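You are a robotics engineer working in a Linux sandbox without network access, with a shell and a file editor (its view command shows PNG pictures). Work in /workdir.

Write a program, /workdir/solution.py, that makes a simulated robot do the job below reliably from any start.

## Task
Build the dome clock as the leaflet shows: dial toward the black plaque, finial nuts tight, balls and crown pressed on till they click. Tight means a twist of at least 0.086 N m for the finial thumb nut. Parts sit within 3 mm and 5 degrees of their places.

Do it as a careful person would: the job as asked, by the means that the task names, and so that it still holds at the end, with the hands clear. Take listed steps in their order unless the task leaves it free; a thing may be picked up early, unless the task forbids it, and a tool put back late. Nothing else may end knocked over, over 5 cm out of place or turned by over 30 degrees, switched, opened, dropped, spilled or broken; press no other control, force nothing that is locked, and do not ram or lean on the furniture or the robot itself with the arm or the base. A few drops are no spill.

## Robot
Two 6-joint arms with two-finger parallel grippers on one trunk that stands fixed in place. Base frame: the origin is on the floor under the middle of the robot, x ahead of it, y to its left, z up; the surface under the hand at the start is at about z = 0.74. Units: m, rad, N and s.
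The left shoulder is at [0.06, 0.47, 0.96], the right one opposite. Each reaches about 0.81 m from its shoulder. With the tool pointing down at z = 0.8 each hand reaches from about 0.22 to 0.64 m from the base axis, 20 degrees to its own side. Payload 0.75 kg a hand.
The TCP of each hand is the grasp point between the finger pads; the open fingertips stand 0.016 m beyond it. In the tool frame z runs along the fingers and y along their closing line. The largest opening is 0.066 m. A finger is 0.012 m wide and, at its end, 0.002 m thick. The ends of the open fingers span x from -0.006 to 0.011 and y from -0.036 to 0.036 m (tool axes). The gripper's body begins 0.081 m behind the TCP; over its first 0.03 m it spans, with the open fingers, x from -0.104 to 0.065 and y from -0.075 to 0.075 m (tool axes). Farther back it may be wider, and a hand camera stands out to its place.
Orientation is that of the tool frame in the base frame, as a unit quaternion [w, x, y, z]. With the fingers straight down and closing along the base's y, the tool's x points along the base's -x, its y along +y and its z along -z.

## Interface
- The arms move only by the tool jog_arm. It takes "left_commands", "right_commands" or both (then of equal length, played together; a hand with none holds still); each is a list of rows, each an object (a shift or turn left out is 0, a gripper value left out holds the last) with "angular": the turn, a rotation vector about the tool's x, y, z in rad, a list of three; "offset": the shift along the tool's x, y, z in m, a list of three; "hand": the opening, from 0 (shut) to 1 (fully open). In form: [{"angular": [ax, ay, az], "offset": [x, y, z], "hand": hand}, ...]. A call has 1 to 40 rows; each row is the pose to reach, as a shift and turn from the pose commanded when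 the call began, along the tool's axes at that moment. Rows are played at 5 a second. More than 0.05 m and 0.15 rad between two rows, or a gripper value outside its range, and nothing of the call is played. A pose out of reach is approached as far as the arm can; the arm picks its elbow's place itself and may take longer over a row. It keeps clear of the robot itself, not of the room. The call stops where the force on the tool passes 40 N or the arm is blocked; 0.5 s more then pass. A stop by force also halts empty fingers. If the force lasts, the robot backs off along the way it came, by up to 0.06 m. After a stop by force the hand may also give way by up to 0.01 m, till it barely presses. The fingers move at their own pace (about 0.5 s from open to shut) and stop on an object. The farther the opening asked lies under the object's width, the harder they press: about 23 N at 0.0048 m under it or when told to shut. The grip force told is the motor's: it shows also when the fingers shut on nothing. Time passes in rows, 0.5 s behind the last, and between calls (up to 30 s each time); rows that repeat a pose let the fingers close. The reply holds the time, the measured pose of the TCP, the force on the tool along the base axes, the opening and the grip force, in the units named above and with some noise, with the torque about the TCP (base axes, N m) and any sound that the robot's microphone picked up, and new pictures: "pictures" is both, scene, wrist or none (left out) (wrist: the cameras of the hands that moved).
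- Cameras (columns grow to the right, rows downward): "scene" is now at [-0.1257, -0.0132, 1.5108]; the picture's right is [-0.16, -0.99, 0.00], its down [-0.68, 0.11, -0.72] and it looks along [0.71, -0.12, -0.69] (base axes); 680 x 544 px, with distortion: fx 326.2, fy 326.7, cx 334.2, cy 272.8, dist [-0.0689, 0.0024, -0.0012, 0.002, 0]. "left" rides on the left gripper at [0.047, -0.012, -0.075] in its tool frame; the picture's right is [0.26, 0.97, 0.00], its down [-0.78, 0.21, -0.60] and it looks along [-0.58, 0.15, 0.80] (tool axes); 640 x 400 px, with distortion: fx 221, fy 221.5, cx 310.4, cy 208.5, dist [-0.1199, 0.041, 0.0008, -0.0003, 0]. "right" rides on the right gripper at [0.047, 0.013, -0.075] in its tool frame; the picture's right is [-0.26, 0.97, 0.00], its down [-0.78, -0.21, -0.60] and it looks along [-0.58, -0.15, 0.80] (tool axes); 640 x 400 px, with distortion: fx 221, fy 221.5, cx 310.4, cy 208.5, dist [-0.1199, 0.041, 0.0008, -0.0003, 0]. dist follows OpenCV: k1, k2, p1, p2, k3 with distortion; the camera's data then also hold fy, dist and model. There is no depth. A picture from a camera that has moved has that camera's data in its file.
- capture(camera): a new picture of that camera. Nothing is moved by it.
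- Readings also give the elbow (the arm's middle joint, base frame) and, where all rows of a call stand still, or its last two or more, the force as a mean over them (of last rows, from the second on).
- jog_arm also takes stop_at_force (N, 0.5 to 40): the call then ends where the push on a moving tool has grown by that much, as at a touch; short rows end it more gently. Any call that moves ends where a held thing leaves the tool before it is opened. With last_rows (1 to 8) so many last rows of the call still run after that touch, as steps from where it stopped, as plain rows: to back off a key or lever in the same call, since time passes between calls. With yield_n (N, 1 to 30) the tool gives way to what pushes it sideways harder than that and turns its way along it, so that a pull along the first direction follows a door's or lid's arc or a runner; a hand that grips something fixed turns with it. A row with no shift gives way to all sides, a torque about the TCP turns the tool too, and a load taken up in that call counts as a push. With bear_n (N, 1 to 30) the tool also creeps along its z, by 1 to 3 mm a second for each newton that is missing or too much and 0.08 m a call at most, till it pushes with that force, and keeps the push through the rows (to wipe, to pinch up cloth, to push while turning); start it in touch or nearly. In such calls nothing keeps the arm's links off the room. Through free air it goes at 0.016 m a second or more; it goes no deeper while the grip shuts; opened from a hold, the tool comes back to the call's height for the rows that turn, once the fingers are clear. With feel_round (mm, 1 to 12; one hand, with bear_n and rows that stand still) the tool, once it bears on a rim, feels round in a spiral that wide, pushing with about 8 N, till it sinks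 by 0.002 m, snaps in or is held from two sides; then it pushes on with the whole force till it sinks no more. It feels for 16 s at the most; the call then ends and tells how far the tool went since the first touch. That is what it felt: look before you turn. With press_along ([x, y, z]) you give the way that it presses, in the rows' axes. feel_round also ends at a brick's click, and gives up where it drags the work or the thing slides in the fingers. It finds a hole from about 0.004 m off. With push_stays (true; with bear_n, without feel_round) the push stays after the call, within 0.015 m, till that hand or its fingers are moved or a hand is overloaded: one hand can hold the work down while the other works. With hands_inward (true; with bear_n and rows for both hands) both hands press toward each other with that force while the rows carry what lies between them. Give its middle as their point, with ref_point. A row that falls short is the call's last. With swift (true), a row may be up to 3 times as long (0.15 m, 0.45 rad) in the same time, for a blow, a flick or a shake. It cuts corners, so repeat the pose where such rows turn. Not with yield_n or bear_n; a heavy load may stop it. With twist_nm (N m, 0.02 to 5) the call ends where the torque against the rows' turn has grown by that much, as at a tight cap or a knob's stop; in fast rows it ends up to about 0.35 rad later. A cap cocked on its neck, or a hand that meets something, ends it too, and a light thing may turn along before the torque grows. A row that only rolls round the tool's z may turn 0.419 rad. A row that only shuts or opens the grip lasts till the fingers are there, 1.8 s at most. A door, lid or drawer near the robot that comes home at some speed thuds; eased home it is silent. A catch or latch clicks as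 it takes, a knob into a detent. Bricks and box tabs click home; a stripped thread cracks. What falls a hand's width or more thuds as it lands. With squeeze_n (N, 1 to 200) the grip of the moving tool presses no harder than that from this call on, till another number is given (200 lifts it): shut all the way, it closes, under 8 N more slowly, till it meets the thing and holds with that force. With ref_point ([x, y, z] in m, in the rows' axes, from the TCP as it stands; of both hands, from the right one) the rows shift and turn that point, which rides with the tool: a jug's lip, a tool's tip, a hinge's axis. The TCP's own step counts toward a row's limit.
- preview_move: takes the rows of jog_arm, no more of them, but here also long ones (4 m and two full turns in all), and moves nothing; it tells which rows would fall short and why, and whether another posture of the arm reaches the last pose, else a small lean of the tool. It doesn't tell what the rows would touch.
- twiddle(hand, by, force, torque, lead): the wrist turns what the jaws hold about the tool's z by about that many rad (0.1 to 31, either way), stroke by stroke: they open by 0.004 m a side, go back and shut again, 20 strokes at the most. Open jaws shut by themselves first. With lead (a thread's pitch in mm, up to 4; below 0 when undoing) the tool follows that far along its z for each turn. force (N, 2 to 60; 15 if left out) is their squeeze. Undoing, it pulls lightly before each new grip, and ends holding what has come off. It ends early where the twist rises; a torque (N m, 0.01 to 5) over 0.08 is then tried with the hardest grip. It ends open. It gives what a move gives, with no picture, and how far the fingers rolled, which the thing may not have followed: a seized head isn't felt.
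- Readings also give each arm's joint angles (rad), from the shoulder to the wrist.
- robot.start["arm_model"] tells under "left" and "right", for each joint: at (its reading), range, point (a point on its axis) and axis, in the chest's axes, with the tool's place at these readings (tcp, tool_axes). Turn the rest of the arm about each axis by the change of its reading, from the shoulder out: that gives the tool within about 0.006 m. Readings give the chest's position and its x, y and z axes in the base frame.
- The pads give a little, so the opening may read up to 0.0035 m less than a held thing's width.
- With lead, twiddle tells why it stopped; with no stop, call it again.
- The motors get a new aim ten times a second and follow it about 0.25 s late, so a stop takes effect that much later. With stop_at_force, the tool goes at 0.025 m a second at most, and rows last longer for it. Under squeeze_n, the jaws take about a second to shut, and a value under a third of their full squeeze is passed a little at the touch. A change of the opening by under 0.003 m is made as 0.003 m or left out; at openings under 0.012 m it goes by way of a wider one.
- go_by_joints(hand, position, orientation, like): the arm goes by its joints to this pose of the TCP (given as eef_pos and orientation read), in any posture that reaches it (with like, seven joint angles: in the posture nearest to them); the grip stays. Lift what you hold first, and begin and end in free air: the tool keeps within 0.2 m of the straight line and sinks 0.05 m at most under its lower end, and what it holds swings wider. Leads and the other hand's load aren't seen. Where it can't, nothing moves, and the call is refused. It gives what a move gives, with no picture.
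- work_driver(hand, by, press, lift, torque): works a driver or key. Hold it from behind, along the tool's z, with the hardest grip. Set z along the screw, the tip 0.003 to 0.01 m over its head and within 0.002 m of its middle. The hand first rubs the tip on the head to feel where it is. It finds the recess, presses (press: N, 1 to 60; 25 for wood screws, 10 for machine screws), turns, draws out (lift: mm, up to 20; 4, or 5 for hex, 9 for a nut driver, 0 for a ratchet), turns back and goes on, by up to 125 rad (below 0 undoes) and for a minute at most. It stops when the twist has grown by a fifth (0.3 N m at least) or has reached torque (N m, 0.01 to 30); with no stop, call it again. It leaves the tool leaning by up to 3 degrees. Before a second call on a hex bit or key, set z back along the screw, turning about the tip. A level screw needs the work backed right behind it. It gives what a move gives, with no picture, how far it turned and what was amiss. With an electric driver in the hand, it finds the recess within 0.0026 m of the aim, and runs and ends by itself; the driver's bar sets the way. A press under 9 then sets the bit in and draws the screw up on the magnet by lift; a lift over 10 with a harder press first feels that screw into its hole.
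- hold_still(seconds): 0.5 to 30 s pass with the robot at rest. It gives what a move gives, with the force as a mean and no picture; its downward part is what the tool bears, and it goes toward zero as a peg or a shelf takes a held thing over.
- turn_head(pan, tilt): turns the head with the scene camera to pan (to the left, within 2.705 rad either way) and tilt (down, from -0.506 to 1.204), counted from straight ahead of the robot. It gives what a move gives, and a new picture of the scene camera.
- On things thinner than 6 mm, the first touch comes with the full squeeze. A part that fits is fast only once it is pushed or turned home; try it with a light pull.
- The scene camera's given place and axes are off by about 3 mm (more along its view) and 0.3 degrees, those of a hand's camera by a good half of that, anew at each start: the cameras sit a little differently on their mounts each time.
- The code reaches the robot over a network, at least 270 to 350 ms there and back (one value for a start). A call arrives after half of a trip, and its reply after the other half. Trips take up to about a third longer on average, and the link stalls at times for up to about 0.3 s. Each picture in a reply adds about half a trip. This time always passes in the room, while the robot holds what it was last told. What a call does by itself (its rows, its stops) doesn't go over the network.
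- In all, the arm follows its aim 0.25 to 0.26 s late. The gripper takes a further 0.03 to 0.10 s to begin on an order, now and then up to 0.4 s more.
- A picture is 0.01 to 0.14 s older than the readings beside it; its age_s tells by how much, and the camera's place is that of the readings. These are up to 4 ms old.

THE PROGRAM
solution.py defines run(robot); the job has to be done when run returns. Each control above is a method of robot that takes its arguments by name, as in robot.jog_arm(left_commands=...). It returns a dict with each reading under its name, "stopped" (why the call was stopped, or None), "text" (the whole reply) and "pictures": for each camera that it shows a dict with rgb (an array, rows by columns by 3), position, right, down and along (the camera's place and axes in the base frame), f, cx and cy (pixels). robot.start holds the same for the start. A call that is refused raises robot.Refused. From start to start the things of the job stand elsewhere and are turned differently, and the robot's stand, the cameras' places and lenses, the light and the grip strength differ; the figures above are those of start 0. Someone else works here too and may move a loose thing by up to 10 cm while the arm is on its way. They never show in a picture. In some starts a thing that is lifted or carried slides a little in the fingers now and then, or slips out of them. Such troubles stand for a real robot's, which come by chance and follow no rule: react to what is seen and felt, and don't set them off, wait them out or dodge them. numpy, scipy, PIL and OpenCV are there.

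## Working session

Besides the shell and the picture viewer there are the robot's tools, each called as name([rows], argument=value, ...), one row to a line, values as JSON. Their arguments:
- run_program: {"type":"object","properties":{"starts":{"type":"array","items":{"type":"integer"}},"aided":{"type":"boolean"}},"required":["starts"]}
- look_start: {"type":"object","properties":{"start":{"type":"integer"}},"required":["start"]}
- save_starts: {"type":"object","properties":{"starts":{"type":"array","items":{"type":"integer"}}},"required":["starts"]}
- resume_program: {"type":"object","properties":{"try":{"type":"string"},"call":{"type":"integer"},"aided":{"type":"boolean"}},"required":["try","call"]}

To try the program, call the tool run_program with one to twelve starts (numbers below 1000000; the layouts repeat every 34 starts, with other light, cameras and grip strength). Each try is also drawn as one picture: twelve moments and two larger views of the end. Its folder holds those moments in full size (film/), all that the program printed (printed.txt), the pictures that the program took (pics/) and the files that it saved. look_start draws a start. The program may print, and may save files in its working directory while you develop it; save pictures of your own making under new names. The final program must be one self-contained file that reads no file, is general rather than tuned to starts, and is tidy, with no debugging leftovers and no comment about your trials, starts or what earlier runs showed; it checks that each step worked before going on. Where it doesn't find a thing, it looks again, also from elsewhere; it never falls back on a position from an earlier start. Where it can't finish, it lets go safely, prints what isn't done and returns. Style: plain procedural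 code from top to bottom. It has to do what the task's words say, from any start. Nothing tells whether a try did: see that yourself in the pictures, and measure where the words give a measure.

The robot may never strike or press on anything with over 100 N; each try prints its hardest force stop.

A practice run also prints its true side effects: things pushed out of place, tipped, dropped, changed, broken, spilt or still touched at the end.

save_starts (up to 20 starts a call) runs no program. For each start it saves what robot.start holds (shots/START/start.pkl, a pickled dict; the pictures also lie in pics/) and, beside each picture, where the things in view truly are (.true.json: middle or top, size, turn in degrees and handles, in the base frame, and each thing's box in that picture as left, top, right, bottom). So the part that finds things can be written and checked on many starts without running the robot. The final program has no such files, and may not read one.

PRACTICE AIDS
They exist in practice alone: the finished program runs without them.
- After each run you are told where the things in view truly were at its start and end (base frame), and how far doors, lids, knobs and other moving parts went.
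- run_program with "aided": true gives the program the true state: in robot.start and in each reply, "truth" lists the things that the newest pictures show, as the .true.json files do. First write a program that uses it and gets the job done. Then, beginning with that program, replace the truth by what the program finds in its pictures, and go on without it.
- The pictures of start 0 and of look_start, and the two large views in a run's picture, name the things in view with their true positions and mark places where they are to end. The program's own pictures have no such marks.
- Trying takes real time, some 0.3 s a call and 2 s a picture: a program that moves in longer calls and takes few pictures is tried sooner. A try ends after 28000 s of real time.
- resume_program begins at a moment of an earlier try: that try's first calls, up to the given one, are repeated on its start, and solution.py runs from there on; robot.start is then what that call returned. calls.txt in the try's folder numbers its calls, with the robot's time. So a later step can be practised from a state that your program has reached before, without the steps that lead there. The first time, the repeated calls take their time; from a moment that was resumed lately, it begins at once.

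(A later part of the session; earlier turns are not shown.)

```bash
cd /workdir; cat src/f_motion.py src/g_planning.py
```

```text
# ---------------------------------------------------------------- moving the soft arms

NOW = {"robot": None, "reply": None, "heard": ""}
WIDEST = 0.066
TOUCH = 3.5
STIFFNESS = np.array([100.0, 300.0, 280.0, 100.0, 90.0, 10.0])
# For each arm: the commanded pose, what is added to the joints' lead, where each joint stands in its friction
# band (-1 to 1), the point of the tool that is to be placed exactly, and the push that is read in free air.
ARMS = {hand: {"aim": None, "trim": np.zeros(6), "way": np.zeros(6), "point": np.zeros(3), "idle": 0.0} for hand in HANDS}


def order(control, **arguments):
    reply = NOW["reply"] = getattr(NOW["robot"], control)(**arguments)
    NOW["heard"] += str(reply.get("heard") or "")
    for thing in filter(None, map(held_by, HANDS)):
        if abs(width_now(thing["where"]) - thing["width"]) > 0.0045:
            ARMS[thing["where"]]["aim"] = read_pose(reply, thing["where"])
            del THINGS[thing["name"]]
            raise RuntimeError("the %s slipped from the fingers" % thing["kind"])
    return reply


def tool_now(hand):
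    return true_pose(hand, read_joints(NOW["reply"], hand), read_pose(NOW["reply"], hand))


def joints_now(hand):
    q = read_joints(NOW["reply"], hand)
    fine = true_joints(hand, tool_now(hand), q)
    return q if fine is None or np.abs(fine - q).max() > 0.02 else fine


def width_now(hand):
    return NOW["reply"][hand + "_gripper_width"]


def held_by(hand):
    return next((thing for thing in THINGS.values() if thing["where"] == hand), None)


def bands(hand, q):
    """The joints sag and stick: the middle and half width of the lead that the command has over them."""
    tool, origins, _ = links(hand, q)
    elbow, out = [norm((point - SHOULDER[hand])[:2]) for point in (origins[2], carry(tool, [0, 0, -0.1]))]
    middle = np.array([0, 0.0035 - 0.05 * out, 0.03 * (elbow - out), 0, 0, 0]) + ARMS[hand]["trim"]
    return middle, np.array([0.005, 0.002 + 0.5 * np.clip(-middle[1], 0, 0.05), 0.0065, 0.0015, 0.0015, 0.004])


def command_for(hand, q):
    middle, half = bands(hand, q)
    return q + middle + half * ARMS[hand]["way"]


def play(hand, aims, opening=None, **options):
    """Sends poses to command as rows, with more between them where they lie far apart."""
    arm, rows = ARMS[hand], []
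    for aim in aims:
        last = rows[-1] if rows else arm["aim"]
        twist = twist_between(last, aim)
        count = int(max(norm(twist[:3]) / 0.045, norm(twist[3:]) / 0.14)) + 1
        rows += [between(last, aim, k / count) for k in range(1, count + 1)]
    while rows:
        steps = [inverse(arm["aim"]) @ row for row in rows[:40]]
        count = next((k for k, step in enumerate(steps) if norm(vector_of(step[:3, :3])) > 2.5), len(steps))
        commands = [{"offset": step[:3, 3].tolist(), "angular": vector_of(step[:3, :3]).tolist()} for step in steps[:count]]
        if opening is not None:
            commands[0]["hand"] = float(np.clip(opening / WIDEST, 0, 1))
        more = options if count == len(rows) else dict(options, pictures="none")
        reply = order("jog_arm", **{hand + "_commands": commands, "pictures": "none", **more})
        arm["aim"], rows = rows[count - 1], rows[count:]
        if reply["stopped"] or "commanded pose is now" in reply["text"]:
            arm["aim"] = read_pose(reply, hand)
            return False
    return True


def set_opening(hand, opening, **options):
    play(hand, [ARMS[hand]["aim"]] * 2, opening, **options)


def picture(hand):
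    play(hand, [ARMS[hand]["aim"]], pictures="wrist")
    return view_of(NOW["reply"], hand)


def miss(hand, goal):
    """How far the tool's chosen point is from where the goal has it."""
    return carry(goal, ARMS[hand]["point"]) - carry(tool_now(hand), ARMS[hand]["point"])


def steadied(hand, goal):
    """The tool's pose and joints now, with a slight wobble of the wrist from the goal's orientation left out."""
    pose, q = tool_now(hand), joints_now(hand)
    if norm(twist_between(pose, goal)[3:]) < 0.012:
        calm = shifted(goal, -miss(hand, goal))
        calm_q = true_joints(hand, calm, q)
        if calm_q is not None:
            return calm, calm_q
    return pose, q


def slide(hand, goal, pace=0.02, learn=True, **options):
    """One straight move to the goal; what it falls short by is added to later moves."""
    arm, aims = ARMS[hand], []
    start, first = steadied(hand, goal)
    twist, q = twist_between(start, goal), first
    count = int(max(norm(twist[:3]) / pace, norm(twist[3:]) / (4 * pace))) + 1
    for k in range(1, count + 1):
        before, q = q, true_joints(hand, between(start, goal, k / count), q)
        if q is None:
            raise RuntimeError("a straight move leaves the reach of the %s arm" % hand)
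        rate = (q - before) * count
        arm["way"] = arm["way"] + (np.sign(rate) - arm["way"]) * np.interp(np.abs(rate), [0.0005, 0.0015, 0.008], [0, 0.7, 1])
        command = command_for(hand, q)
        aims.append(tool_at(hand, command))
    done = play(hand, aims + aims[-1:], **options)
    if done and learn:
        q = steadied(hand, goal)[1]
        middle, half = bands(hand, q)
        moved = (q - first) * np.sign(rate) > 0.0025
        arm["way"] = np.where(moved, np.sign(rate), np.clip((command - q - middle) / half, -1, 1))
        arm["trim"] = np.clip(arm["trim"] + 0.8 * np.clip(command - command_for(hand, q), -0.02, 0.02), -0.08, 0.08)
        arm["idle"] = NOW["reply"][hand + "_wrist_force"][2]
    return done


def push_now(hand):
    return NOW["reply"][hand + "_wrist_force"][2] - ARMS[hand]["idle"]


def nudge(hand, shift):
    """Lets the wrist, which sticks least, shift the tool's chosen point in all later moves."""
    tool, origins, axes = links(hand, joints_now(hand))
    lever = carry(tool, ARMS[hand]["point"]) - origins[3]
    slopes = np.r_[np.cross(axes[3:], lever).T[:2], [0.1 * axes[3:] @ UP]]
    ARMS[hand]["trim"][3:] += np.linalg.solve(slopes.T @ slopes + 0.02 ** 2 * np.eye(3), slopes.T @ np.r_[shift[:2], 0])


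def sink(hand, goal):
    """A step down on which no big joint turns back. False if the tool then bears on something."""
    q = true_joints(hand, goal, joints_now(hand))
    if q is None:
        raise RuntimeError("the %s arm can't go down there" % hand)
    ARMS[hand]["way"][1] = 1.0
    aim = tool_at(hand, command_for(hand, q))
    count = int(norm(aim[:3, 3] - ARMS[hand]["aim"][:3, 3]) / 0.006) + 1
    done = play(hand, [between(ARMS[hand]["aim"], aim, k / count) for k in range(1, count + 1)] + [aim])
    return done and push_now(hand) < TOUCH


def rest(hand, shift=(0, 0), down=0.3, **options):
    """Commands the big joints to stick where they are, and the wrist to shift the tool's chosen point."""
    arm = ARMS[hand]
    arm["trim"][3:], arm["way"] = 0, np.array([0, down, 0, 0, 0, 0])
    nudge(hand, shift)
    return play(hand, [tool_at(hand, command_for(hand, joints_now(hand)))] * 2, **options)


def roll(hand, angle, step=0.4, **options):
    """Turns the tool about its own z. False if that was stopped."""
    count = int(abs(angle) / step) + 1
    rows = [{"angular": [0.0, 0.0, angle * k / count]} for k in range(1, count + 1)]
    reply = order("jog_arm", **{hand + "_commands": rows}, pictures="none", **options)
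    ARMS[hand]["aim"] = read_pose(reply, hand) if reply["stopped"] else spun(ARMS[hand]["aim"], angle)
    return not reply["stopped"]


def press(hand, goal, force, **options):
    """Holds the tool's chosen point over the goal's, at the height it has, and pushes straight down with the force."""
    arm = ARMS[hand]
    q = true_joints(hand, shifted(goal, -miss(hand, goal)[2] * UP), joints_now(hand))
    if q is None:
        raise RuntimeError("the %s arm can't press there" % hand)
    tool, origins, axes = links(hand, q)
    arm["way"] = np.array([0, 1.0, 0, 0, 0, 0])
    torque = np.cross(axes, carry(tool, arm["point"]) - origins) @ (-force * UP)
    return play(hand, [tool_at(hand, command_for(hand, q) + torque / STIFFNESS)] * 3, **options)


def swing(hand, q, splits=2):
    """Goes by the joints to these angles, by halves where the whole way curves too much to be accepted."""
    arm, here = ARMS[hand], joints_now(hand)
    arm.update(trim=np.zeros(6), way=np.sign(q - here))
    aim = tool_at(hand, command_for(hand, q))
    x, y, z, w = Rotation.from_matrix(aim[:3, :3]).as_quat().tolist()
    try:
        reply = order("go_by_joints", hand=hand, position=aim[:3, 3].tolist(), orientation=[w, x, y, z],
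                      like=np.insert(q, 2, 0.0).tolist())
    except NOW["robot"].Refused:
        return splits > 0 and swing(hand, (here + q) / 2, splits - 1) and swing(hand, q, splits - 1)
    arm["aim"] = read_pose(reply, hand) if reply["stopped"] else aim
    return not reply["stopped"]


# ---------------------------------------------------------------- clearance, postures and ways

# Points on the leaflet and on the table, how far inside its edges those lie, the pixels of the head's picture that
# show the table, and points kept free for the base.
ROOM = {"leaflet": np.zeros((0, 3)), "table": None, "inside": None, "shown": None, "reserved": np.zeros((0, 3))}
PARKED = np.array([0.1, -0.75, 2.0, 0.0, 1.75, 0.0])
FLIP = pose_of(rot=np.diag([-1.0, 1.0, -1.0]))


def own_body_points():
    a, z = np.meshgrid(np.arange(0, 6.28, 0.15), np.arange(0.83, 1.03, 0.02))
    radius = np.where(z < 0.92, 0.115, 0.075)
    column = np.c_[(radius * np.cos(a)).ravel(), (radius * np.sin(a)).ravel(), z.ravel()]
    x, y = np.meshgrid(np.arange(0.02, 0.161, 0.02), np.arange(-0.7, 0.7, 0.02))
    plate = np.c_[x.ravel(), y.ravel(), np.full(x.size, 0.845)]
    return np.vstack([plate, plate[x.ravel() > 0.15] - 0.03 * UP, plate[x.ravel() > 0.15] - 0.06 * UP]
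                     + [column + SHOULDER[hand] * [1, 1, 0] for hand in HANDS])


OWN_BODY = own_body_points()


def obstacles(but=(), extra=()):
    """Points on everything that stands about, but for the named things; a row each for x, y and z."""
    clouds = [carry(place_of(thing), KINDS[thing["kind"]]["skin"]) for thing in THINGS.values()
              if thing["name"] not in but and thing["where"] not in HANDS]
    return np.vstack(clouds + [ROOM["leaflet"], OWN_BODY] + list(extra)).T.copy()


def boxed(cloud, low, high):
    return cloud.compress(((cloud > low[:, None]) & (cloud < high[:, None])).all(0), axis=1)


def seen_from(pose, cloud):
    return pose[:3, :3].T @ (cloud - pose[:3, 3:])


def block_distance(block, cloud, limit):
    cloud = boxed(cloud, block["low"] - limit, block["high"] + limit)
    return float((block["planes"][:, :3] @ cloud + block["planes"][:, 3:]).max(0).min(initial=limit))


def height_of(block, pose):
    """How high the block's lowest corner is above the table."""
    return (block["corners"] @ pose[2, :3]).min() + pose[2, 3] - TABLE


def clearance(hand, q, opening, cloud, load=None, limit=0.02):
    """The least room (m) that fingers, hand, forearm and a load (kind, pose in the hand) have at these joint angles.

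    The table counts as an obstacle for all but the fingertips and the load, which only must not enter it.
    """
    tool, origins, _ = links(hand, q + ERRORS[hand][:6])
    tool, rooms = shoulder_error(hand) @ tool, [limit]
    corners = carry(tool, HAND_BOX)
    local = seen_from(tool, boxed(cloud, corners.min(0) - limit, corners.max(0) + limit))
    for block in PALM:
        rooms += [block_distance(block, local, limit + 0.002) - 0.002, height_of(block, tool) - 0.001]
    for side in (-1, 1):
        finger = pose_of([0, side * opening / 2, 0])
        for block in FINGER_BLOCKS[side]:
            low = height_of(block, tool @ finger) - 0.0008
            rooms += [block_distance(block, local - finger[:3, 3:], limit), limit if low > 0 else low]
    if load:
        hull, pose = KINDS[load[0]]["hull"], tool @ load[1]
        corners = carry(pose, hull["corners"])
        local = seen_from(pose, boxed(cloud, corners.min(0) - limit, corners.max(0) + limit))
        rooms += [block_distance(hull, local, limit), height_of(hull, pose) + 0.005]
    elbow, wrist = origins[2], origins[3]
    tall = boxed(cloud, np.minimum(elbow, wrist) - 0.08, np.maximum(elbow, wrist) + 0.08).T - elbow
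    share = np.clip(tall @ (wrist - elbow) / FOREARM ** 2, 0, 1)
    return min(*rooms, np.linalg.norm(tall - share[:, None] * (wrist - elbow), axis=1).min(initial=1.0) - 0.05)


def strain(q):
    """How awkward a posture is: near a stop, stretched out, or with a straight wrist (1 is a lot)."""
    if q is None or (q < JOINT_LOW + 0.1).any() or (q > JOINT_HIGH - 0.1).any() or q[2] < 0.5 or abs(q[3]) > 2.0:
        return np.inf
    return (max(0.0, 0.95 - q[2]) / 0.45) ** 2 + (max(0.0, 0.45 - abs(q[4])) / 0.25) ** 2 + 0.15 * q[3] ** 2 + 0.01 * q[5] ** 2


def joints_along(hand, poses, near=None):
    """Joint angles for the poses in turn, in one posture, or None where that can't be."""
    path = []
    for pose in poses:
        q = true_joints(hand, pose, path[-1] if path else near)
        if strain(q) == np.inf or (path and np.abs(q - path[-1]).max() > 0.9):
            return None
        path.append(q)
    return path


def way_room(hand, stops, opening, cloud, load, enough):
    """The least room along a way by the joints; close to its ends less is asked for."""
    least = np.inf
    ends = [true_tool(hand, stops[k])[:3, 3] for k in (0, -1)]
    for a, b in zip(stops, stops[1:]):
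        count = int(np.abs((b - a) * [1, 1, 1, 0.4, 0.5, 0.3]).max() / 0.035) + 2
        for q in np.linspace(a, b, count)[1:]:
            away = min(norm(true_tool(hand, q)[:3, 3] - end) for end in ends)
            wanted = min(0.03, 0.002 + 0.3 * away)
            least = min(least, clearance(hand, q, opening, cloud, load, 0.031) - wanted)
            if least < enough:
                return least
    return least


def ways_between(hand, here, goal):
    """Ways by the joints: the direct one, ways that keep the tool's lean over higher stops, and ways that lean the arm back."""
    yield [here, goal]
    ends = true_tool(hand, here), true_tool(hand, goal)
    for lift in (0.0, 0.05, 0.12):
        for share in (0.0, 0.2, 0.4):
            tops = [between(*ends, part) for part in (share, 1 - share)]
            tops = [shifted(top, (max(end[2, 3] for end in ends) + lift - top[2, 3]) * UP) for top in tops]
            stops = [true_joints(hand, top, near) for top, near in zip(tops, (here, goal))]
            if all(strain(q) < np.inf and np.abs(q - near).max() < 1.5 for q, near in zip(stops, (here, goal))):
                yield [here] + stops + [goal]
    for lean in (0.15, 0.3, 0.5, 0.8):
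        for tuck in (0, -0.6, 0.6):
            up = lean * np.array([0, -1.0, tuck, 0, -min(tuck, 0), 0])
            for stops in ([(here + goal) / 2 + up], [here + up, goal + up]):
                yield [here] + [np.clip(q, JOINT_LOW + [0.05, 0.05, 0.4, 0.05, 0.05, 0.05], JOINT_HIGH - 0.05) for q in stops] + [goal]


def travel(hand, goal):
    """Takes the arm to these joint angles by a way that keeps clear of things; the other arm gets out of the way."""
    other = HANDS[1 - HANDS.index(hand)]
    if goal is not PARKED and np.abs(joints_now(other) - PARKED).max() > 0.15:
        travel(other, PARKED)
    here, thing = joints_now(hand), held_by(hand)
    load, cloud, best = thing and (thing["kind"], thing["in_hand"]), obstacles(), (-np.inf, None)
    for stops in ways_between(hand, here, goal):
        room = way_room(hand, stops, width_now(hand), cloud, load, best[0])
        best = max(best, (room, stops), key=lambda way: way[0])
        if room >= 0:
            break
    if best[0] < -0.015:
        raise RuntimeError("the %s arm has no clear way" % hand)
    for q in best[1][1:]:
        if np.abs(q - joints_now(hand)).max() > 0.02 and not swing(hand, q):
            raise RuntimeError("the %s arm was stopped on its way" % hand)
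```

```bash
cd /workdir; cat src/h_grips.py src/i_finding.py
```

```text
# ---------------------------------------------------------------- choosing a grip

SPOKES = 24
LIFT = 0.08
LEANS = np.array([-40, -30, -15, 0, 15, 30, 40, 50, 60])
# Where a thing is taken: the height of the pads on it, how far beyond the TCP that lies, its width there (mm),
# how far the tool may lean (degrees), and on which of the SPOKES headings in the thing's own frame.
GRIPS = {
    "base": (35, 10, 17.4, 60, range(SPOKES)),
    "pendulum": (55, 6, 10.7, 50, range(SPOKES)),
    "ball": (8.8, 10, 19.6, 50, range(SPOKES)),
    "pillar": (60, 6, 15.5, 50, range(SPOKES)),
    "platform": (1.5, 9, 27.4, 30, (0, 12)),
    "nut": (9.5, 10.5, 15, 50, range(SPOKES)),
    "movement": (44, 6, 47.5, 50, (6, 18)),
    "crown": (20, 10.2, 16, 50, range(SPOKES)),
    "dome": (214, 7, 23.5, 60, range(SPOKES)),
}
LENGTH = {"nut": 28.0, "crown": 34.0}


def upright(pose):
    return tilt_of(pose) < 0.2


def heading_of(pose):
    """Where a thing's axis points if it lies or leans, else where its own x points."""
    return yaw_of(pose) if upright(pose) else float(np.arctan2(pose[1, 2], pose[0, 2]))


def tool_rot(heading, lean):
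    """With a lean above 0 the tool points along the heading, the camera beneath it."""
    return rot_z(heading) @ rot_y(-lean) @ FLIP[:3, :3]


def grips_on(kind, pose):
    """The grips that could take the thing where it is; the fingers close level, across its axis or at need along it.

    The base is taken by its socket, or by the socket and a rod together.
    """
    height, depth, width, steepest, spokes = GRIPS[kind]
    across = (SPOKES // 4, 3 * SPOKES // 4)
    ways = [(spoke, (0, 0, height), width, 0.0) for spoke in (spokes if upright(pose) else (0, SPOKES // 2))]
    if kind in LENGTH and not upright(pose):
        ways += [(spoke, (0, 0, LENGTH[kind] / 2), LENGTH[kind], 2.0) for spoke in across]
    if kind == "base":
        ways += [(spoke, (side * (ROD + 2 - width / 2) / 2, 0, height), ROD + 2 + width / 2, 0.0)
                 for spoke in across for side in (-1, 1)]
    grips = []
    for lean in LEANS[np.abs(LEANS) <= steepest] * DEG:
        for spoke, pinch, width, cost in ways:
            rot = tool_rot(heading_of(pose) + spoke * 2 * np.pi / SPOKES, lean)
            pad = MM * np.array([4.7 + 1.5 * np.sin(lean), 0, depth + 2 * abs(np.sin(lean))])
            if kind == "nut" and upright(pose) and lean == 0:
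                pad[0] = 1 * MM  # near the axis that the wrist rolls about
            tool = pose_of(carry(pose, MM * np.array(pinch)) - rot @ pad, rot)
            grips.append({"grip": inverse(pose) @ tool, "pad": pad, "width": width * MM, "cost": cost,
                          "opening": min(WIDEST, (width + 13) * MM)})
    return grips


def all_round(pose, count=SPOKES):
    """The pose turned about the vertical through its origin, in so many steps."""
    return [twisted(pose, np.r_[0, 0, 0, 0, 0, k * 2 * np.pi / count]) for k in range(count)]


def station(hand, tool, rise):
    """A place of the tool that is reached from so far straight above, with the cost of its postures."""
    path = joints_along(hand, (shifted(tool, share * rise * UP) for share in (0, 0.15, 0.4, 0.7, 1)))
    cost = np.inf
    if path:
        cost = 0.5 * strain(path[0]) + 0.3 * strain(path[-1]) + 0.5 * tilt_of(tool @ FLIP) ** 2
        cost += 0.4 * max(0.0, 1.6 - path[0][2])  # a stretched arm is unsteady
    return {"hand": hand, "tool": tool, "rise": rise, "path": path, "cost": cost, "crowding": None}


def crowding(place, opening, cloud, own=None):
    """What it costs that things stand near the hand on its way down to a station."""
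    if place["crowding"] is None:
        room = 1.0
        for q in place["path"]:
            room = min(room, clearance(place["hand"], q, opening, cloud, limit=0.012))
            if room < 0.001 or (own is not None and clearance(place["hand"], q, opening, own, limit=0.002) < 0.001):
                room = 0.0
                break
        place["room"] = room
        place["crowding"] = np.inf if room < 0.001 else 3 * (1 - room / 0.012) ** 3
    return place["crowding"]


def plan_carry(thing, here, goals, drop, steepest=None):
    """The best way to take a thing from 'here' (None: it is in a hand already) and set it at one of the goals, or None.

    It is let down from 'drop' above the goal, the tool leaning by 'steepest' at most.
    """
    kind = thing["kind"]
    lowest = -np.cos(((GRIPS[kind][3] if steepest is None else steepest) + 4) * DEG)
    options, goals = [], np.array(goals)
    held = here is None and dict(thing["hold"], grip=inverse(thing["in_hand"]))
    for hand in [thing["where"]] if held else HANDS:
        sets = {}
        for grip in [held] if held else grips_on(kind, here):
            ends = [end for end in goals @ grip["grip"] if end[2, 2] < lowest]
            take = {"cost": 0.0, "crowding": 0.0} if held or not ends else station(hand, here @ grip["grip"], LIFT)
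            for end in ends if take["cost"] < np.inf else ():
                key = np.floor(end[:3] * [100, 100, 100, 2000] + 0.37).tobytes()
                if key not in sets:
                    sets[key] = station(hand, end, drop)
                options.append((grip["cost"] + take["cost"] + 1.5 * sets[key]["cost"], take, sets[key], grip))
    cloud, own, best = obstacles([thing["name"]]), carry(place_of(thing) if held else here, KINDS[kind]["skin"]).T, {"cost": np.inf}
    for cost, take, put_down, grip in sorted(options, key=lambda option: option[0]):
        if cost >= best["cost"]:
            break
        cost += crowding(take, grip["opening"], cloud, own)
        if cost < best["cost"]:
            cost += crowding(put_down, grip["opening"] - 0.004, cloud)
        if cost < best["cost"]:
            best = dict(grip, cost=cost, hand=put_down["hand"], take=take, set=put_down,
                        goal=put_down["tool"] @ inverse(grip["grip"]))
    return best if best["cost"] < np.inf else None


def resting(kind, spot, tilt=0.0, heading=0.0):
    """The pose of a thing that rests on the table with its axis so tilted, its middle over the spot."""
    rot, solid = rot_z(heading) @ rot_y(tilt), KINDS[kind]["solid"]
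    middle = rot @ solid["middle"]
    return pose_of([spot[0] - middle[0], spot[1] - middle[1], TABLE - (np.vstack(solid["corners"]) @ rot[2]).min()], rot)


def free_spots(thing):
    """Places on the table with room for the thing and a hand, the handiest first."""
    cloud, spots = obstacles([thing["name"]], [ROOM["reserved"]]).T, ROOM["table"]
    footprint = np.linalg.norm(KINDS[thing["kind"]]["hull"]["corners"][:, :2], axis=1).max()
    room = KDTree(cloud[:, :2]).query(spots, distance_upper_bound=0.2)[0] - max(footprint, 0.017)
    tall = KDTree(cloud[cloud[:, 2] > TABLE + 0.05, :2]).query(spots, distance_upper_bound=0.2)[0]
    reach = np.min([np.linalg.norm(spots - SHOULDER[hand][:2], axis=1) for hand in HANDS], axis=0)
    cost = (np.maximum(0.06 - room, 0) / 0.04) ** 2 + (np.maximum(0.14 - tall, 0) / 0.08) ** 2 + ((reach - 0.43) / 0.15) ** 2
    cost += np.linalg.norm(spots - place_of(thing)[:2, 3], axis=1) + 2 * np.abs(spots[:, 1])
    cost[(room < 0.018) | (ROOM["inside"] < footprint + 0.02)] = np.inf
    chosen = []
    while len(chosen) < 24 and cost.min() < np.inf:
        chosen.append(spots[cost.argmin()])
        cost[np.linalg.norm(spots - chosen[-1], axis=1) < 0.065] = np.inf
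    return chosen


def starting_pose(thing):
    return None if thing["where"] in HANDS else place_of(thing)


def plan_stop(thing, onward):
    """The best carry to a place on the table from where 'onward' has a plan, or else to one where it can be stood up."""
    kind, here, lay = thing["kind"], starting_pose(thing), thing["stay"]["pose"]
    spots, tilt = free_spots(thing), min(tilt_of(lay), 75 * DEG) if kind == "ball" else tilt_of(lay)

    def stand_up(pose):
        return plan_carry(thing, pose, all_round(resting(kind, pose[:2, 3])), LIFT)

    ways = [(0.0, onward)] if upright(lay) else [(tilt, onward), (0.0, onward), (tilt, stand_up)]
    for tilt, then in ways[:1] if kind == "crown" else ways:
        best = {"total": np.inf}
        for number, spot in enumerate(spots):
            rests = [resting(kind, spot, tilt, k * 2 * np.pi / SPOKES) for k in range(SPOKES)]
            if best["total"] < 3 + 0.5 * number or not plan_carry(thing, here, rests, LIFT):
                continue
            for group in [rests] if tilt == 0 and not KINDS[kind]["turns"] else [[rest] for rest in rests[::2]]:
                later = then(group[0])
                first = later and later["cost"] < best["total"] and plan_carry(thing, here, group, LIFT)
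                if first and first["cost"] + later["cost"] + 0.1 * number < best["total"]:
                    best = dict(first, total=first["cost"] + later["cost"] + 0.1 * number)
        if best["total"] < np.inf:
            return best
    return None


# ---------------------------------------------------------------- finding things in pictures

BOARD_TOP = 0.008
PLATFORM_REST = 0.0195
# The parts in the order in which they are sought; the small ones are told apart together.
GROUPS = [["pillar 1", "pillar 2"], ["platform"], ["movement"], ["pendulum"], ["dome"],
          ["ball 1", "ball 2", "ball 3", "ball 4", "nut 1", "nut 2", "crown"]]
# How each kind may rest: the tilt of its axis (degrees), the count of headings to try, and how unlikely that is.
RESTS = {"ball": [(0, 1, 0)], "nut": [(90, 12, 0), (0, 1, 0.12)], "crown": [(90, 12, 0)], "pillar": [(0, 1, 0)],
         "pendulum": [(0, 20, 0)], "platform": [(0, 24, 0)], "movement": [(0, 16, 0)], "dome": [(0, 1, 0)]}
# Points on the base's plaque and on the movement's dial: neither is brass, and both face their own -y.
FRONTS = {"base": box_piece((-12, 0, 12), (-78.7,), (5, 10)), "movement": box_piece((-16, -8, 8, 16), (-18.4,), (24, 47))}


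def largest_blob(mask):
    labels, _ = ndimage.label(ndimage.binary_opening(mask > 0.5, iterations=2))
    sizes = np.bincount(labels.ravel(), minlength=2)
    return np.argwhere(labels == 1 + sizes[1:].argmax())[:, ::-1]


def map_room(view):
    """Finds the table top and the leaflet that stands on it in the head's picture."""
    top = largest_blob(view["table"])
    if len(top) < 5000:
        raise RuntimeError("the table is not in sight")
    edges = ConvexHull(points_at_height(view, top, TABLE)[:, :2]).equations
    grid = np.stack(np.meshgrid(np.arange(0.1, 0.9, 0.01), np.arange(-0.8, 0.8, 0.01)), -1).reshape(-1, 2)
    below = points_at_height(view, np.stack(np.meshgrid(*map(np.arange, view["table"].shape[::-1])), -1), TABLE)
    room, shown = [-(points[..., :2] @ edges[:, :2].T + edges[:, 2]).max(-1) for points in (grid, below)]
    shown = shown > 0.01
    paper = largest_blob(shown & (view["rgb"].min(2) > 1.25 * np.median(sample(view["rgb"], top[None, ::20])[..., 1])))
    if len(paper) > 500:
        foot = np.array([(x, paper[paper[:, 0] == x, 1].max()) for x in np.unique(paper[:, 0])])
        foot = level = points_at_height(view, foot, TABLE)[:, :2]
        for limit in (0.04, 0.015, 0.006):
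            slope, front = np.polyfit(level[:, 1], level[:, 0], 1)
            level = foot[foot[:, 0] < front + slope * foot[:, 1] + limit]
        wall = grid[(np.abs(grid[:, 0] - front - slope * grid[:, 1] - 0.05) < 0.055)
                    & (grid[:, 1] > foot[:, 1].min() - 0.01) & (grid[:, 1] < foot[:, 1].max() + 0.01)]
        ROOM["leaflet"] = np.array([[x, y, z] for x, y in wall[::2] for z in np.arange(TABLE, TABLE + 0.29, 0.02)])
        room = np.minimum(room, KDTree(wall).query(grid)[0])
        shown &= cv2.fillConvexPoly(np.zeros_like(view["covered"]), cv2.convexHull(paper.astype(np.int32)), 1) == 0
    ROOM.update(table=grid[room > 0.001], inside=room[room > 0.001], shown=shown)


def find_wood(view):
    """Finds the board and the crown's block in the head's picture, by their colour and sizes."""
    wood = ndimage.binary_closing(view["wood"] * ROOM["shown"], iterations=2)
    for name, height, least, turn in (("board", BOARD_TOP, 1000, 0.06), ("block", 0.015, 60, 0.3)):
        blob = largest_blob(wood)
        if name not in THINGS and len(blob) > least:
            (x, y), (long, wide), angle = cv2.minAreaRect(points_at_height(view, blob, TABLE + height)[:, :2].astype(np.float32))
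            put(name, pose_of([x, y, TABLE], rot_z((angle + 90 * (wide > long)) * DEG)), doubt_of(0.008, turn))
        if name in THINGS:
            grown = place_of(THINGS[name]) @ np.diag([1.2, 1.2, 1.2, 1])
            wood &= paint(view, KINDS[name]["solid"], grown, np.zeros_like(view["covered"])) == 0


def find_disc(view):
    """Finds the base in the head's picture as the largest patch of brass; how it is turned stays open."""
    blob = largest_blob(view["brass"] * ROOM["shown"])
    if len(blob) < 400:
        raise RuntimeError("the base is not in sight")
    middle = np.median(points_at_height(view, blob, TABLE + 0.02), axis=0)
    turn = place_of(THINGS["base"])[:3, :3] if "base" in THINGS else None
    put_disc(pose_of([middle[0], middle[1], TABLE], turn), 0.015)


def find_rods(views, within):
    """Turns the base, by 'within' at most, so that its rods stand where the views show thin pale tips."""
    base, yaws = place_of(THINGS["base"]), np.arange(-within, within, DEG)
    tips = np.array([carry(spun(base, yaw), box_piece((-ROD, ROD), (0,), (ROD_TOP - 10, ROD_TOP - 4))) for yaw in yaws])
    for view in views:
        locate(view)
        blue = view["rgb"][..., 2]
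        view["thin"] = np.clip(cv2.GaussianBlur(blue - cv2.morphologyEx(blue, cv2.MORPH_OPEN, np.ones((9, 9))), (0, 0), 1.5), 0, 30)
    THINGS["base"]["stay"]["sightings"] = []
    put("base", spun(base, yaws[votes(views, tips, "thin")[0].sum(1).argmax()]), doubt_of(0.002, 0.04))
    for view in views:
        notice(view, ["base"])


def support(kind, spots):
    """How high above the table a thing rests at these spots."""
    if "board" not in THINGS:
        return np.zeros(spots.shape[:-1])
    board = place_of(THINGS["board"])
    local = np.abs((spots - board[:2, 3]) @ board[:2, :2])
    return (local < [0.115, 0.085]).all(-1) * (PLATFORM_REST if kind == "platform" else BOARD_TOP)


def brass_spots(views, kind, count):
    """The places where most views agree on brass at the height of such a thing's middle."""
    low, high = ROOM["table"].min(0) - 0.01, ROOM["table"].max(0) + 0.01
    grid = np.stack(np.meshgrid(*[np.arange(a, b, 0.003) for a, b in zip(low, high)]), -1)
    height = {"pendulum": 0.016, "nut": 0.008, "crown": 0.008}.get(kind, outer_body(kind)["middle"][2])
    shown, seen = votes(views, np.dstack([grid, TABLE + height + support(kind, grid)]))
    share = ndimage.gaussian_filter(shown / (seen + 0.3), {"pendulum": 4, "platform": 5, "movement": 4}.get(kind, 1.5))
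    peaks = (share == ndimage.maximum_filter(share, 7)) & (share > 0.2)
    spots = grid[peaks][np.argsort(-share[peaks])]
    return spots[KDTree(ROOM["table"]).query(spots)[0] < 0.015][:count]


def coarseness(view, point):
    """The size of a pixel at the point; infinite if the point is out of sight."""
    return norm(point - view["pose"][:3, 3]) / view["focal"][0] if in_sight(view, pixels_of(view, point)) else np.inf


def likeness(views, kind, pose):
    """How well such a thing at about this pose explains the nearest views, and where they would have it."""
    body = outer_body(kind)
    sizes = np.array([coarseness(view, carry(pose, body["middle"])) for view in views])
    total, weights, place = 0.0, 1e-9, 1e-9 * pose[:3, 3]
    for k in np.argsort(sizes)[:min(4, np.isfinite(sizes).sum())]:
        score, moved = match(views[k], body, "brass", pose, 0.006 + 0.2 * body["radius"])
        total, weights, place = total + score / sizes[k], weights + 1 / sizes[k], place + moved[:3, 3] / sizes[k]
    return total / (weights + 50), pose_of(place / weights, pose[:3, :3])


def best_rest(views, kind, spot):
    """The likeliest way for such a thing to rest at the spot: its score and pose."""
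    best = (-1.0, None)
    for tilt, count, odd in RESTS[kind]:
        for k in range(count // max(KINDS[kind]["turns"], 1)):
            pose = shifted(resting(kind, spot, tilt * DEG, k * 2 * np.pi / count), support(kind, spot) * UP)
            score, pose = likeness(views, kind, pose)
            best = max(best, (score - odd, pose), key=lambda found: found[0])
    return best


def put_at_rest(name, pose, shift, turn):
    """Notes a thing on the table; the turn of a round one that stands upright doesn't matter."""
    return put(name, pose, doubt_of(shift, turn if KINDS[kind_named(name)]["turns"] or not upright(pose) else 0.002))


def find(names, views):
    """Seeks the named things among the brass that nothing else accounts for."""
    kinds = [kind_named(name) for name in names]
    for name in set(names) & set(THINGS):
        THINGS.pop(name)["stay"]["sightings"] = []
    for view in views:
        locate(view)
    clear = [without_others(view) for view in views]
    spots = brass_spots(clear, kinds[0], 2 * len(names) + 4)
    rests = {kind: [best_rest(clear, kind, spot) for spot in spots] for kind in set(kinds)}
    scores = np.array([[score for score, _ in rests[kind]] for kind in kinds])
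    for row, column in zip(*linear_sum_assignment(scores, maximize=True)):
        if scores[row, column] > 0.4:
            put_at_rest(names[row], rests[kinds[row]][column][1], 0.004, 0.25)
    for view in views:
        notice(view, names)


def find_turn(thing, views, within):
    """Finds how a part on the base is turned and tilted, by fits from many first guesses."""
    first, best = place_of(thing), (-1.0, None)
    tilts = (-0.06, 0, 0.06) if thing["kind"] == "pendulum" else (0,)
    spread = doubt_of(0.0007, 0.05, 0.04 if thing["kind"] == "pendulum" else 0.003, 0.0004)
    for view in views:
        locate(view)
    for yaw in np.arange(-within, within + DEG, 4 * DEG):
        for tilt in [(x, y) for x in tilts for y in tilts]:
            found = fit(views[0], thing["features"], twisted(pose_of(first[:3, 3], rot_z(yaw_of(first) + yaw)),
                                                             np.r_[0, 0, 0, tilt, 0]), spread, (4, 3, 2))
            counts = [fit(view, thing["features"], found["pose"], spread / 4, (2,))["count"] for view in views[1:]]
            best = max(best, (found["count"] + sum(counts), found["pose"]), key=lambda option: option[0])
    features, where = thing["features"], thing["where"]
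    put(thing["name"], best[1], spread / [1, 1, 1, 2, 2, 2]).update(features=features, where=where)
    return sum(thing["name"] in notice(view, [thing["name"]]) for view in views)


def front_evidence(thing, views):
    """Above 0 if the views show the plaque or the dial where the thing's pose has it, below 0 if they show it opposite."""
    evidence = 0.0
    for sign, pose in ((1, place_of(thing)), (-1, spun(place_of(thing), np.pi))):
        points = carry(pose, FRONTS[thing["kind"]])
        for view in views:
            facing = -unit(view["pose"][:3, 3] - points[0]) @ pose[:3, 1]
            brass, seen = votes([without_others(view, thing["name"])], points[None])
            if facing > 0.2:
                evidence += sign * facing * np.mean(seen - 2 * brass) * 0.001 / coarseness(view, points.mean(0))
    return evidence


def turn_about(thing):
    """Takes a thing's front to be where its back was thought to be; what it carries stays where it is."""
    for rider in riders(thing["name"]):
        rider["mount"] = spun(np.eye(4), np.pi) @ rider["mount"]
    put(thing["name"], spun(place_of(thing), np.pi), doubt_of(0.002, 0.03))
```

```bash
cd /workdir; cat src/j_looking.py src/k_handling.py
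```

```text
# ---------------------------------------------------------------- going to look

# Poses of the left hand (the right one mirrors them) from which its camera overlooks the table: x, y, heading, lean.
OVERLOOKS = ((0.36, 0.38, 0, -15), (0.45, 0.42, -90, 0), (0.40, 0.20, -30, -15), (0.40, 0.12, 30, 0))


def take_in(view):
    """Measures what the view shows, and forgets the loose things that it shows to be gone."""
    view["seen"] = notice(view)
    for thing in list(THINGS.values()):
        if thing["where"] == "loose" and thing["name"] not in view["seen"] and gone(thing, view):
            if thing["name"] == "base":
                raise RuntimeError("the base is no longer where it was")
            del THINGS[thing["name"]]
    return view


def look(hand):
    return take_in(picture(hand))


def park():
    for hand in HANDS:
        travel(hand, PARKED)


def overview():
    park()
    return view_of(order("turn_head", pan=0.0, tilt=0.85), "scene")


def open_wide(hand):
    if not held_by(hand) and width_now(hand) < WIDEST - 0.004:
        set_opening(hand, WIDEST)


def high_views():
    views = []
    for hand in HANDS:
        side = -MIRROR[hand]
        open_wide(hand)
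        for x, y, heading, lean in OVERLOOKS:
            travel(hand, true_joints(hand, pose_of([x, side * y, TABLE + 0.29], tool_rot(side * heading * DEG, lean * DEG))))
            views.append(picture(hand))
    return views


def look_at(point, distance, earlier=(), hands=HANDS, side=None):
    """A picture of the point from about so far: from unlike the earlier views, or along the line 'side' either way."""
    options, cloud = [], obstacles()
    sights = [unit(point - view["pose"][:3, 3]) for view in earlier]
    for hand in hands:
        for lean in (-30, -10, 10, 30, 45):
            for heading in range(0, 360, 20):
                for more in (0, 0.05, 0.12):
                    rot = tool_rot(heading * DEG, lean * DEG)
                    tool = pose_of(point - (distance + more) * rot[:, 2], rot)
                    q, sight = true_joints(hand, tool), unit(point - carry(tool, MOUNT[hand][:3, 3]))
                    if strain(q) < 2:
                        cost = strain(q) + 15 * more + 0.1 * norm(q - joints_now(hand)) + 0.2 * abs(lean - 5) * DEG
                        cost += sum(2 * np.exp(-(norm(sight - other) / 0.6) ** 2) for other in sights)
                        options.append((cost + (0 if side is None else 4 * (1 - abs(sight @ side))), hand, q))
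    for _, hand, q in sorted(options, key=lambda option: option[0]):
        if clearance(hand, q, WIDEST, cloud, limit=0.03) > 0.02:
            open_wide(hand)
            travel(hand, q)
            return picture(hand)
    raise RuntimeError("no hand can get a look there")


def middle_of(thing):
    return carry(place_of(thing), outer_body(thing["kind"])["middle"])


def look_round(point, distance, hands):
    """One view of the point for each entry of 'hands', all from different sides."""
    views = []
    for choice in hands:
        views.append(look_at(point, distance, views, choice))
    return views


def missing():
    return [names for names in ([name for name in group if name not in THINGS] for group in GROUPS) if names]


def search(views):
    """Finds the parts that are missing, first in these views, and makes sure of them from close by."""
    sought = missing()
    for names in sought:
        find(names, views)
    for _ in range(2):
        if missing():
            views = views + [take_in(overview())] + [take_in(view) for view in high_views()]
            for names in missing():
                find(names, views)
    for names in sought:
        count = len(views)
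        for name in names:
            if name in THINGS and min(coarseness(view, middle_of(THINGS[name])) for view in views) > 0.001:
                views = views + [look_at(middle_of(THINGS[name]), 0.09)]
                notice(views[-1])
        if len(views) > count:
            find(names, views)


def survey():
    """Finds everything on the table, and with that the errors of the arms and cameras."""
    for hand in HANDS:
        play(hand, [shifted(ARMS[hand]["aim"], max(0.01, TABLE + 0.32 - ARMS[hand]["aim"][2, 3]) * UP)])
    views = [overview()]
    map_room(views[0])
    find_disc(views[0])
    find_wood(views[0])
    views += high_views()
    for view in views:
        notice(view)
    find_rods(views, np.pi / 2)
    search(views)
    if "board" in THINGS and "platform" in THINGS:
        if carry(inverse(place_of(THINGS["board"])), middle_of(THINGS["platform"]))[1] < 0:
            turn_about(THINGS["board"])


def take_stock():
    """Looks the table over again after something was lost or moved."""
    view = overview()
    if "base" not in notice(view) or gone(THINGS["base"], view):
        find_disc(view)
        notice(view, ["base"])
        settle_base(30 * DEG)
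    take_in(view)
    find_wood(view)
    search([view])


def settle_base(within):
    """Measures the base from several sides after it was moved, and may have turned by 'within'."""
    views = look_round(middle_of(THINGS["base"]) + 0.03 * UP, 0.13, [["left"], ["left"], ["right"], ["right"]])
    if not any(["base" in take_in(view)["seen"] for view in views]):
        raise RuntimeError("the base is not where it was expected")
    find_rods(views, within)


def check_front(name):
    """Makes sure, from the side, which way the plaque or the dial faces."""
    thing, views = THINGS[name], []
    for _ in range(3):
        views.append(take_in(look_at(middle_of(thing), 0.13, views, side=place_of(thing)[:3, 1])))
        evidence = front_evidence(thing, views) if name in THINGS else 0
        if abs(evidence) > 0.4:
            return turn_about(thing) if evidence < 0 else None
    raise RuntimeError("the front of the %s can't be made out" % name)


def examine(name, within, hands=HANDS):
    """Measures a part on the base from two sides, or three at need; it may have turned by 'within'."""
    watch("base", doubt_of(0.0015, 0.02))
    thing, views = watch(name, doubt_of(0.001)), []
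    point = carry(place_of(thing), thing["features"][0][0]["middle"])
    for count in range(4):
        views.append(look_at(point, 0.075, views, hands if count == 0 else HANDS))
        notice(views[-1], ["base"])
        if count and find_turn(thing, views, within) >= 2:
            return thing
    raise RuntimeError("the %s doesn't show on the base as it should" % name)


# ---------------------------------------------------------------- taking things and setting them down

# Where a part is tried when it doesn't go in at once.
SEARCH = [np.zeros(3)] * 3 + [radius * MM * np.array([np.cos(a), np.sin(a), 0])
                          for radius, count in ((1.4, 5), (2.5, 7)) for a in np.arange(count) * 2 * np.pi / count + radius]


def tool_for(thing, pose, height=0.0):
    """The tool's pose that has the held thing so high above this pose."""
    return shifted(pose, height * UP) @ inverse(thing["in_hand"])


def squared(in_hand, plan):
    """A pose in the hand once the pads have centred the thing and turned it square to them."""
    pinch = carry(plan["grip"], plan["pad"])
    rot = rot_between(in_hand[:3, :3] @ plan["grip"][:3, 1], np.array([0, 1.0, 0])) @ in_hand[:3, :3]
    return pose_of(carry(in_hand, pinch) * [1, 0, 1] - rot @ pinch, rot)


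def measure_held(thing, view, shift):
    """Corrects the thing's pose in the hand by a picture; it may have slid between the pads by about 'shift'."""
    tool, turn = view["tool"], 0.002 if thing["kind"] == "ball" else 20 * shift
    lever = np.eye(6)
    lever[:3, 3:] = np.cross(np.eye(3), thing["in_hand"][:3, 3] - thing["hold"]["pad"]).T
    axes = np.kron(np.eye(2), tool[:3, :3]) @ lever
    spread = np.array([shift, 0.0005, shift, 0.3 * turn, turn, 0.3 * turn])
    found = fit(view, KINDS[thing["kind"]]["features"], tool @ thing["in_hand"], axes @ np.diag(spread ** 2) @ axes.T)
    if found["share"] > 0.5:
        thing["in_hand"] = inverse(tool) @ found["pose"]
    return found["share"] > 0.5


def lower(hand, goal, heights, steer=0.55):
    """Steps down through these heights above the goal, steering with the wrist. False at a touch."""
    for height in heights:
        if not sink(hand, shifted(goal, height * UP)):
            return False
        nudge(hand, steer * np.clip(miss(hand, goal), -0.003, 0.003))
    return True


def rise(hand, height):
    """Straight up, slowly at first."""
    start = tool_now(hand)
    if height > 0.02:
        slide(hand, shifted(start, 0.012 * UP), pace=0.006, learn=False)
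    return slide(hand, shifted(start, height * UP), pace=0.015)


def reach_for(thing, plan):
    """Brings the open fingers round the thing, making sure on the way that it is still there."""
    hand, was = plan["hand"], place_of(thing)
    ARMS[hand]["point"] = plan["pad"]
    open_wide(hand)
    travel(hand, plan["take"]["path"][-1])
    seen = thing["name"] in look(hand)["seen"] or thing["where"] == "built"
    set_opening(hand, plan["opening"])
    for height in (0.035, 0.018):
        if not seen or gap(was, place_of(thing)) > 0.008:
            if thing["where"] == "loose" and thing["name"] != "base":
                THINGS.pop(thing["name"], None)
            raise RuntimeError("the %s is not where it was" % thing["kind"])
        slide(hand, shifted(place_of(thing) @ plan["grip"], height * UP))
        if height > 0.02:
            seen = thing["name"] in look(hand)["seen"] or thing["name"] in THINGS
    lower(hand, place_of(thing) @ plan["grip"], (0.011, 0.005, 0))


def grasp(thing, plan):
    """Shuts the fingers on the thing, and checks by their opening that they have it."""
    hand = plan["hand"]
    reach_for(thing, plan)
    set_opening(hand, 0)
    if abs(width_now(hand) - plan["width"]) > 0.003:
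        set_opening(hand, plan["opening"])
        if thing["where"] == "loose" and thing["name"] != "base":
            del THINGS[thing["name"]]
        raise RuntimeError("the fingers didn't shut on the %s" % thing["kind"])


def take(thing, plan):
    hand = plan["hand"]
    grasp(thing, plan)
    thing.update(where=hand, in_hand=squared(inverse(tool_now(hand)) @ place_of(thing), plan), width=plan["width"],
                 hold={key: plan[key] for key in ("pad", "width", "opening")} | {"cost": 0.0})
    rise(hand, LIFT)
    measure_held(thing, picture(hand), 0.001)


def bring(thing, plan, goal):
    """Carries the held thing to the top of the plan's way down to the goal."""
    hand = plan["hand"]
    ARMS[hand]["point"] = thing["in_hand"][:3, 3]
    q = true_joints(hand, tool_for(thing, goal, plan["set"]["rise"]), plan["set"]["path"][-1])
    travel(hand, plan["set"]["path"][-1] if q is None else q)


def set_down(thing, plan):
    """Sets the held thing on the table at the plan's goal and sees where it came to rest."""
    hand, goal = plan["hand"], plan["goal"]
    bring(thing, plan, goal)
    measure_held(thing, look(hand), 0.0007)
    for height in (0.03, 0.012):
        slide(hand, tool_for(thing, goal, height))
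    lower(hand, tool_for(thing, goal), (0.005, 0.002, 0, -0.002))
    put_at_rest(thing["name"], goal, 0.003, 0.2)
    set_opening(hand, plan["opening"] - 0.004)
    rise(hand, LIFT)
    open_wide(hand)
    if thing["name"] not in look(hand)["seen"]:
        THINGS.pop(thing["name"], None)
        raise RuntimeError("the %s didn't stay where it was set down" % thing["kind"])


def shift_aside(name, onward):
    """Moves the thing to a free place from which 'onward' has a good plan. False if there is none."""
    thing = THINGS[name]
    plan = plan_stop(thing, onward)
    if plan and thing["where"] not in HANDS:
        take(thing, plan)
    if plan:
        set_down(thing, plan)
    return bool(plan)


def make_ready(name, onward):
    """The plan that 'onward' makes for the thing, after stops on the table to turn it or bring it nearer where need be."""
    for stops in range(5):
        if name not in THINGS:
            raise RuntimeError("the %s is not to be found" % kind_named(name))
        plan = onward(starting_pose(THINGS[name]))
        if plan and plan["cost"] < 6 + 3 * stops:
            return plan
        if not shift_aside(name, onward):
            break
    if not plan:
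        raise RuntimeError("no hand can bring the %s to its place" % kind_named(name))
    return plan


def let_down(hand, goal, entry, short):
    """Lets the held thing down till the tool is at the goal, or 'short' of it; it meets its mate 'entry' above the goal.

    Tells whether it got there.
    """
    def height():
        return -miss(hand, goal)[2]

    lower(hand, goal, entry + np.array([0.014, 0.009, 0.004]))
    near = np.arange(entry - 0.001, max(entry - 0.010, short + 0.002), -0.004)
    lower(hand, goal, [*near, *np.arange(entry - 0.022, short + 0.006, -0.015), short + 0.001], steer=0)
    for _ in range(30):
        before = height()
        if before < short - 0.003 or not press(hand, goal, 7) or before - height() < 0.001:
            break
    return height() < short + min(0.003, 0.3 * entry)


def seat_part(name, host, mounts, entry, drop, short=0.0):
    """Fetches a part and lets it down onto its host, at the handiest of these poses in the host's frame.

    The fingers still hold it then, but it counts as built. Tells the plan that was followed.
    """
    def onward(pose):
        return plan_carry(THINGS[name], pose, [levelled(place_of(THINGS[host]) @ mount) for mount in mounts], drop)

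    watch("base", doubt_of(0.001, 0.015))
    plan = make_ready(name, onward)
    thing, hand = THINGS[name], plan["hand"]
    mount = min(mounts, key=lambda mount: norm(twist_between(place_of(THINGS[host]) @ mount, plan["goal"])))
    if thing["where"] not in HANDS:
        preview(plan)
        take(thing, plan)

    def seat():
        return levelled(place_of(THINGS[host]) @ mount)

    bring(thing, plan, seat())
    for height in np.linspace(drop, entry + 0.022, 2 + int((drop - entry) / 0.06))[1:]:
        measure_held(thing, look(hand), 0.0007)
        slide(hand, tool_for(thing, seat(), height))
    for attempt, offset in enumerate(SEARCH):
        view = look(hand)
        measure_held(thing, view, 0.0007)
        if attempt and host == "pendulum":
            find_turn(watch(host, doubt_of(0.001)), [view], 20 * DEG)
            slide(hand, tool_for(thing, seat(), entry + 0.02))
        rocked = (levelled(place_of(THINGS[host])) @ mount)[2, 3] - seat()[2, 3]
        if let_down(hand, shifted(tool_for(thing, seat()), offset), entry, short + rocked):
            fasten(thing, host, place_of(THINGS[host]) @ mount)
            return plan
        for height in (0.035, 0.026):
            slide(hand, shifted(tool_for(thing, seat(), entry + height), offset), pace=0.01)
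    raise RuntimeError("the %s doesn't go on" % thing["kind"])


def preview(plan):
    """A look at the seat with the empty hand, from the posture in which the part will come."""
    hand, cloud = plan["hand"], obstacles()
    for q in plan["set"]["path"][-2:]:
        if clearance(hand, q, WIDEST, cloud) > 0.008:
            open_wide(hand)
            travel(hand, q)
            look(hand)
            return


def leave(plan):
    """Lets go of a part that has been seated."""
    set_opening(plan["hand"], plan["opening"] - 0.004)
    rise(plan["hand"], min(plan["set"]["rise"], LIFT))


def press_on(thing, top, opening):
    """Presses on the thing's top with the fingertips, harder and harder till it clicks. False if it doesn't."""
    point, cloud, places = np.array([0.0045, 0, 0.016]), obstacles([thing["name"]]), []
    for hand in HANDS:
        for lean in (0, 15 * DEG):
            for heading in np.arange(SPOKES) * 2 * np.pi / SPOKES:
                rot = tool_rot(heading, lean)
                place = station(hand, pose_of(carry(place_of(thing), top * UP) - rot @ point, rot), 0.05)
                if place["path"]:
                    places.append((place["cost"] + 4 * lean + 0.1 * norm(place["path"][-1] - joints_now(hand)), place))
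    places = [(cost + crowding(place, opening, cloud), place) for cost, place in sorted(places, key=lambda pair: pair[0])[:40]]
    cost, place = min(places, key=lambda pair: pair[0], default=(np.inf, None))
    if cost == np.inf:
        raise RuntimeError("no hand can press on the %s" % thing["kind"])
    hand, goal = place["hand"], place["tool"]
    ARMS[hand]["point"], NOW["heard"] = point, ""
    set_opening(hand, opening)
    travel(hand, place["path"][-1])
    for height in (0.032, 0.018):
        slide(hand, shifted(goal, height * UP))
    lower(hand, goal, (0.013, 0.008, 0.003))
    lower(hand, goal, (0, -0.003), steer=0)
    for force in (6, 10, 14, 18, 22, 26, 30):
        if NOW["heard"] or norm(miss(hand, goal)) > 0.009 or not press(hand, goal, force):
            break
    rise(hand, 0.05)
    return "snap" in NOW["heard"] or "click" in NOW["heard"]
```

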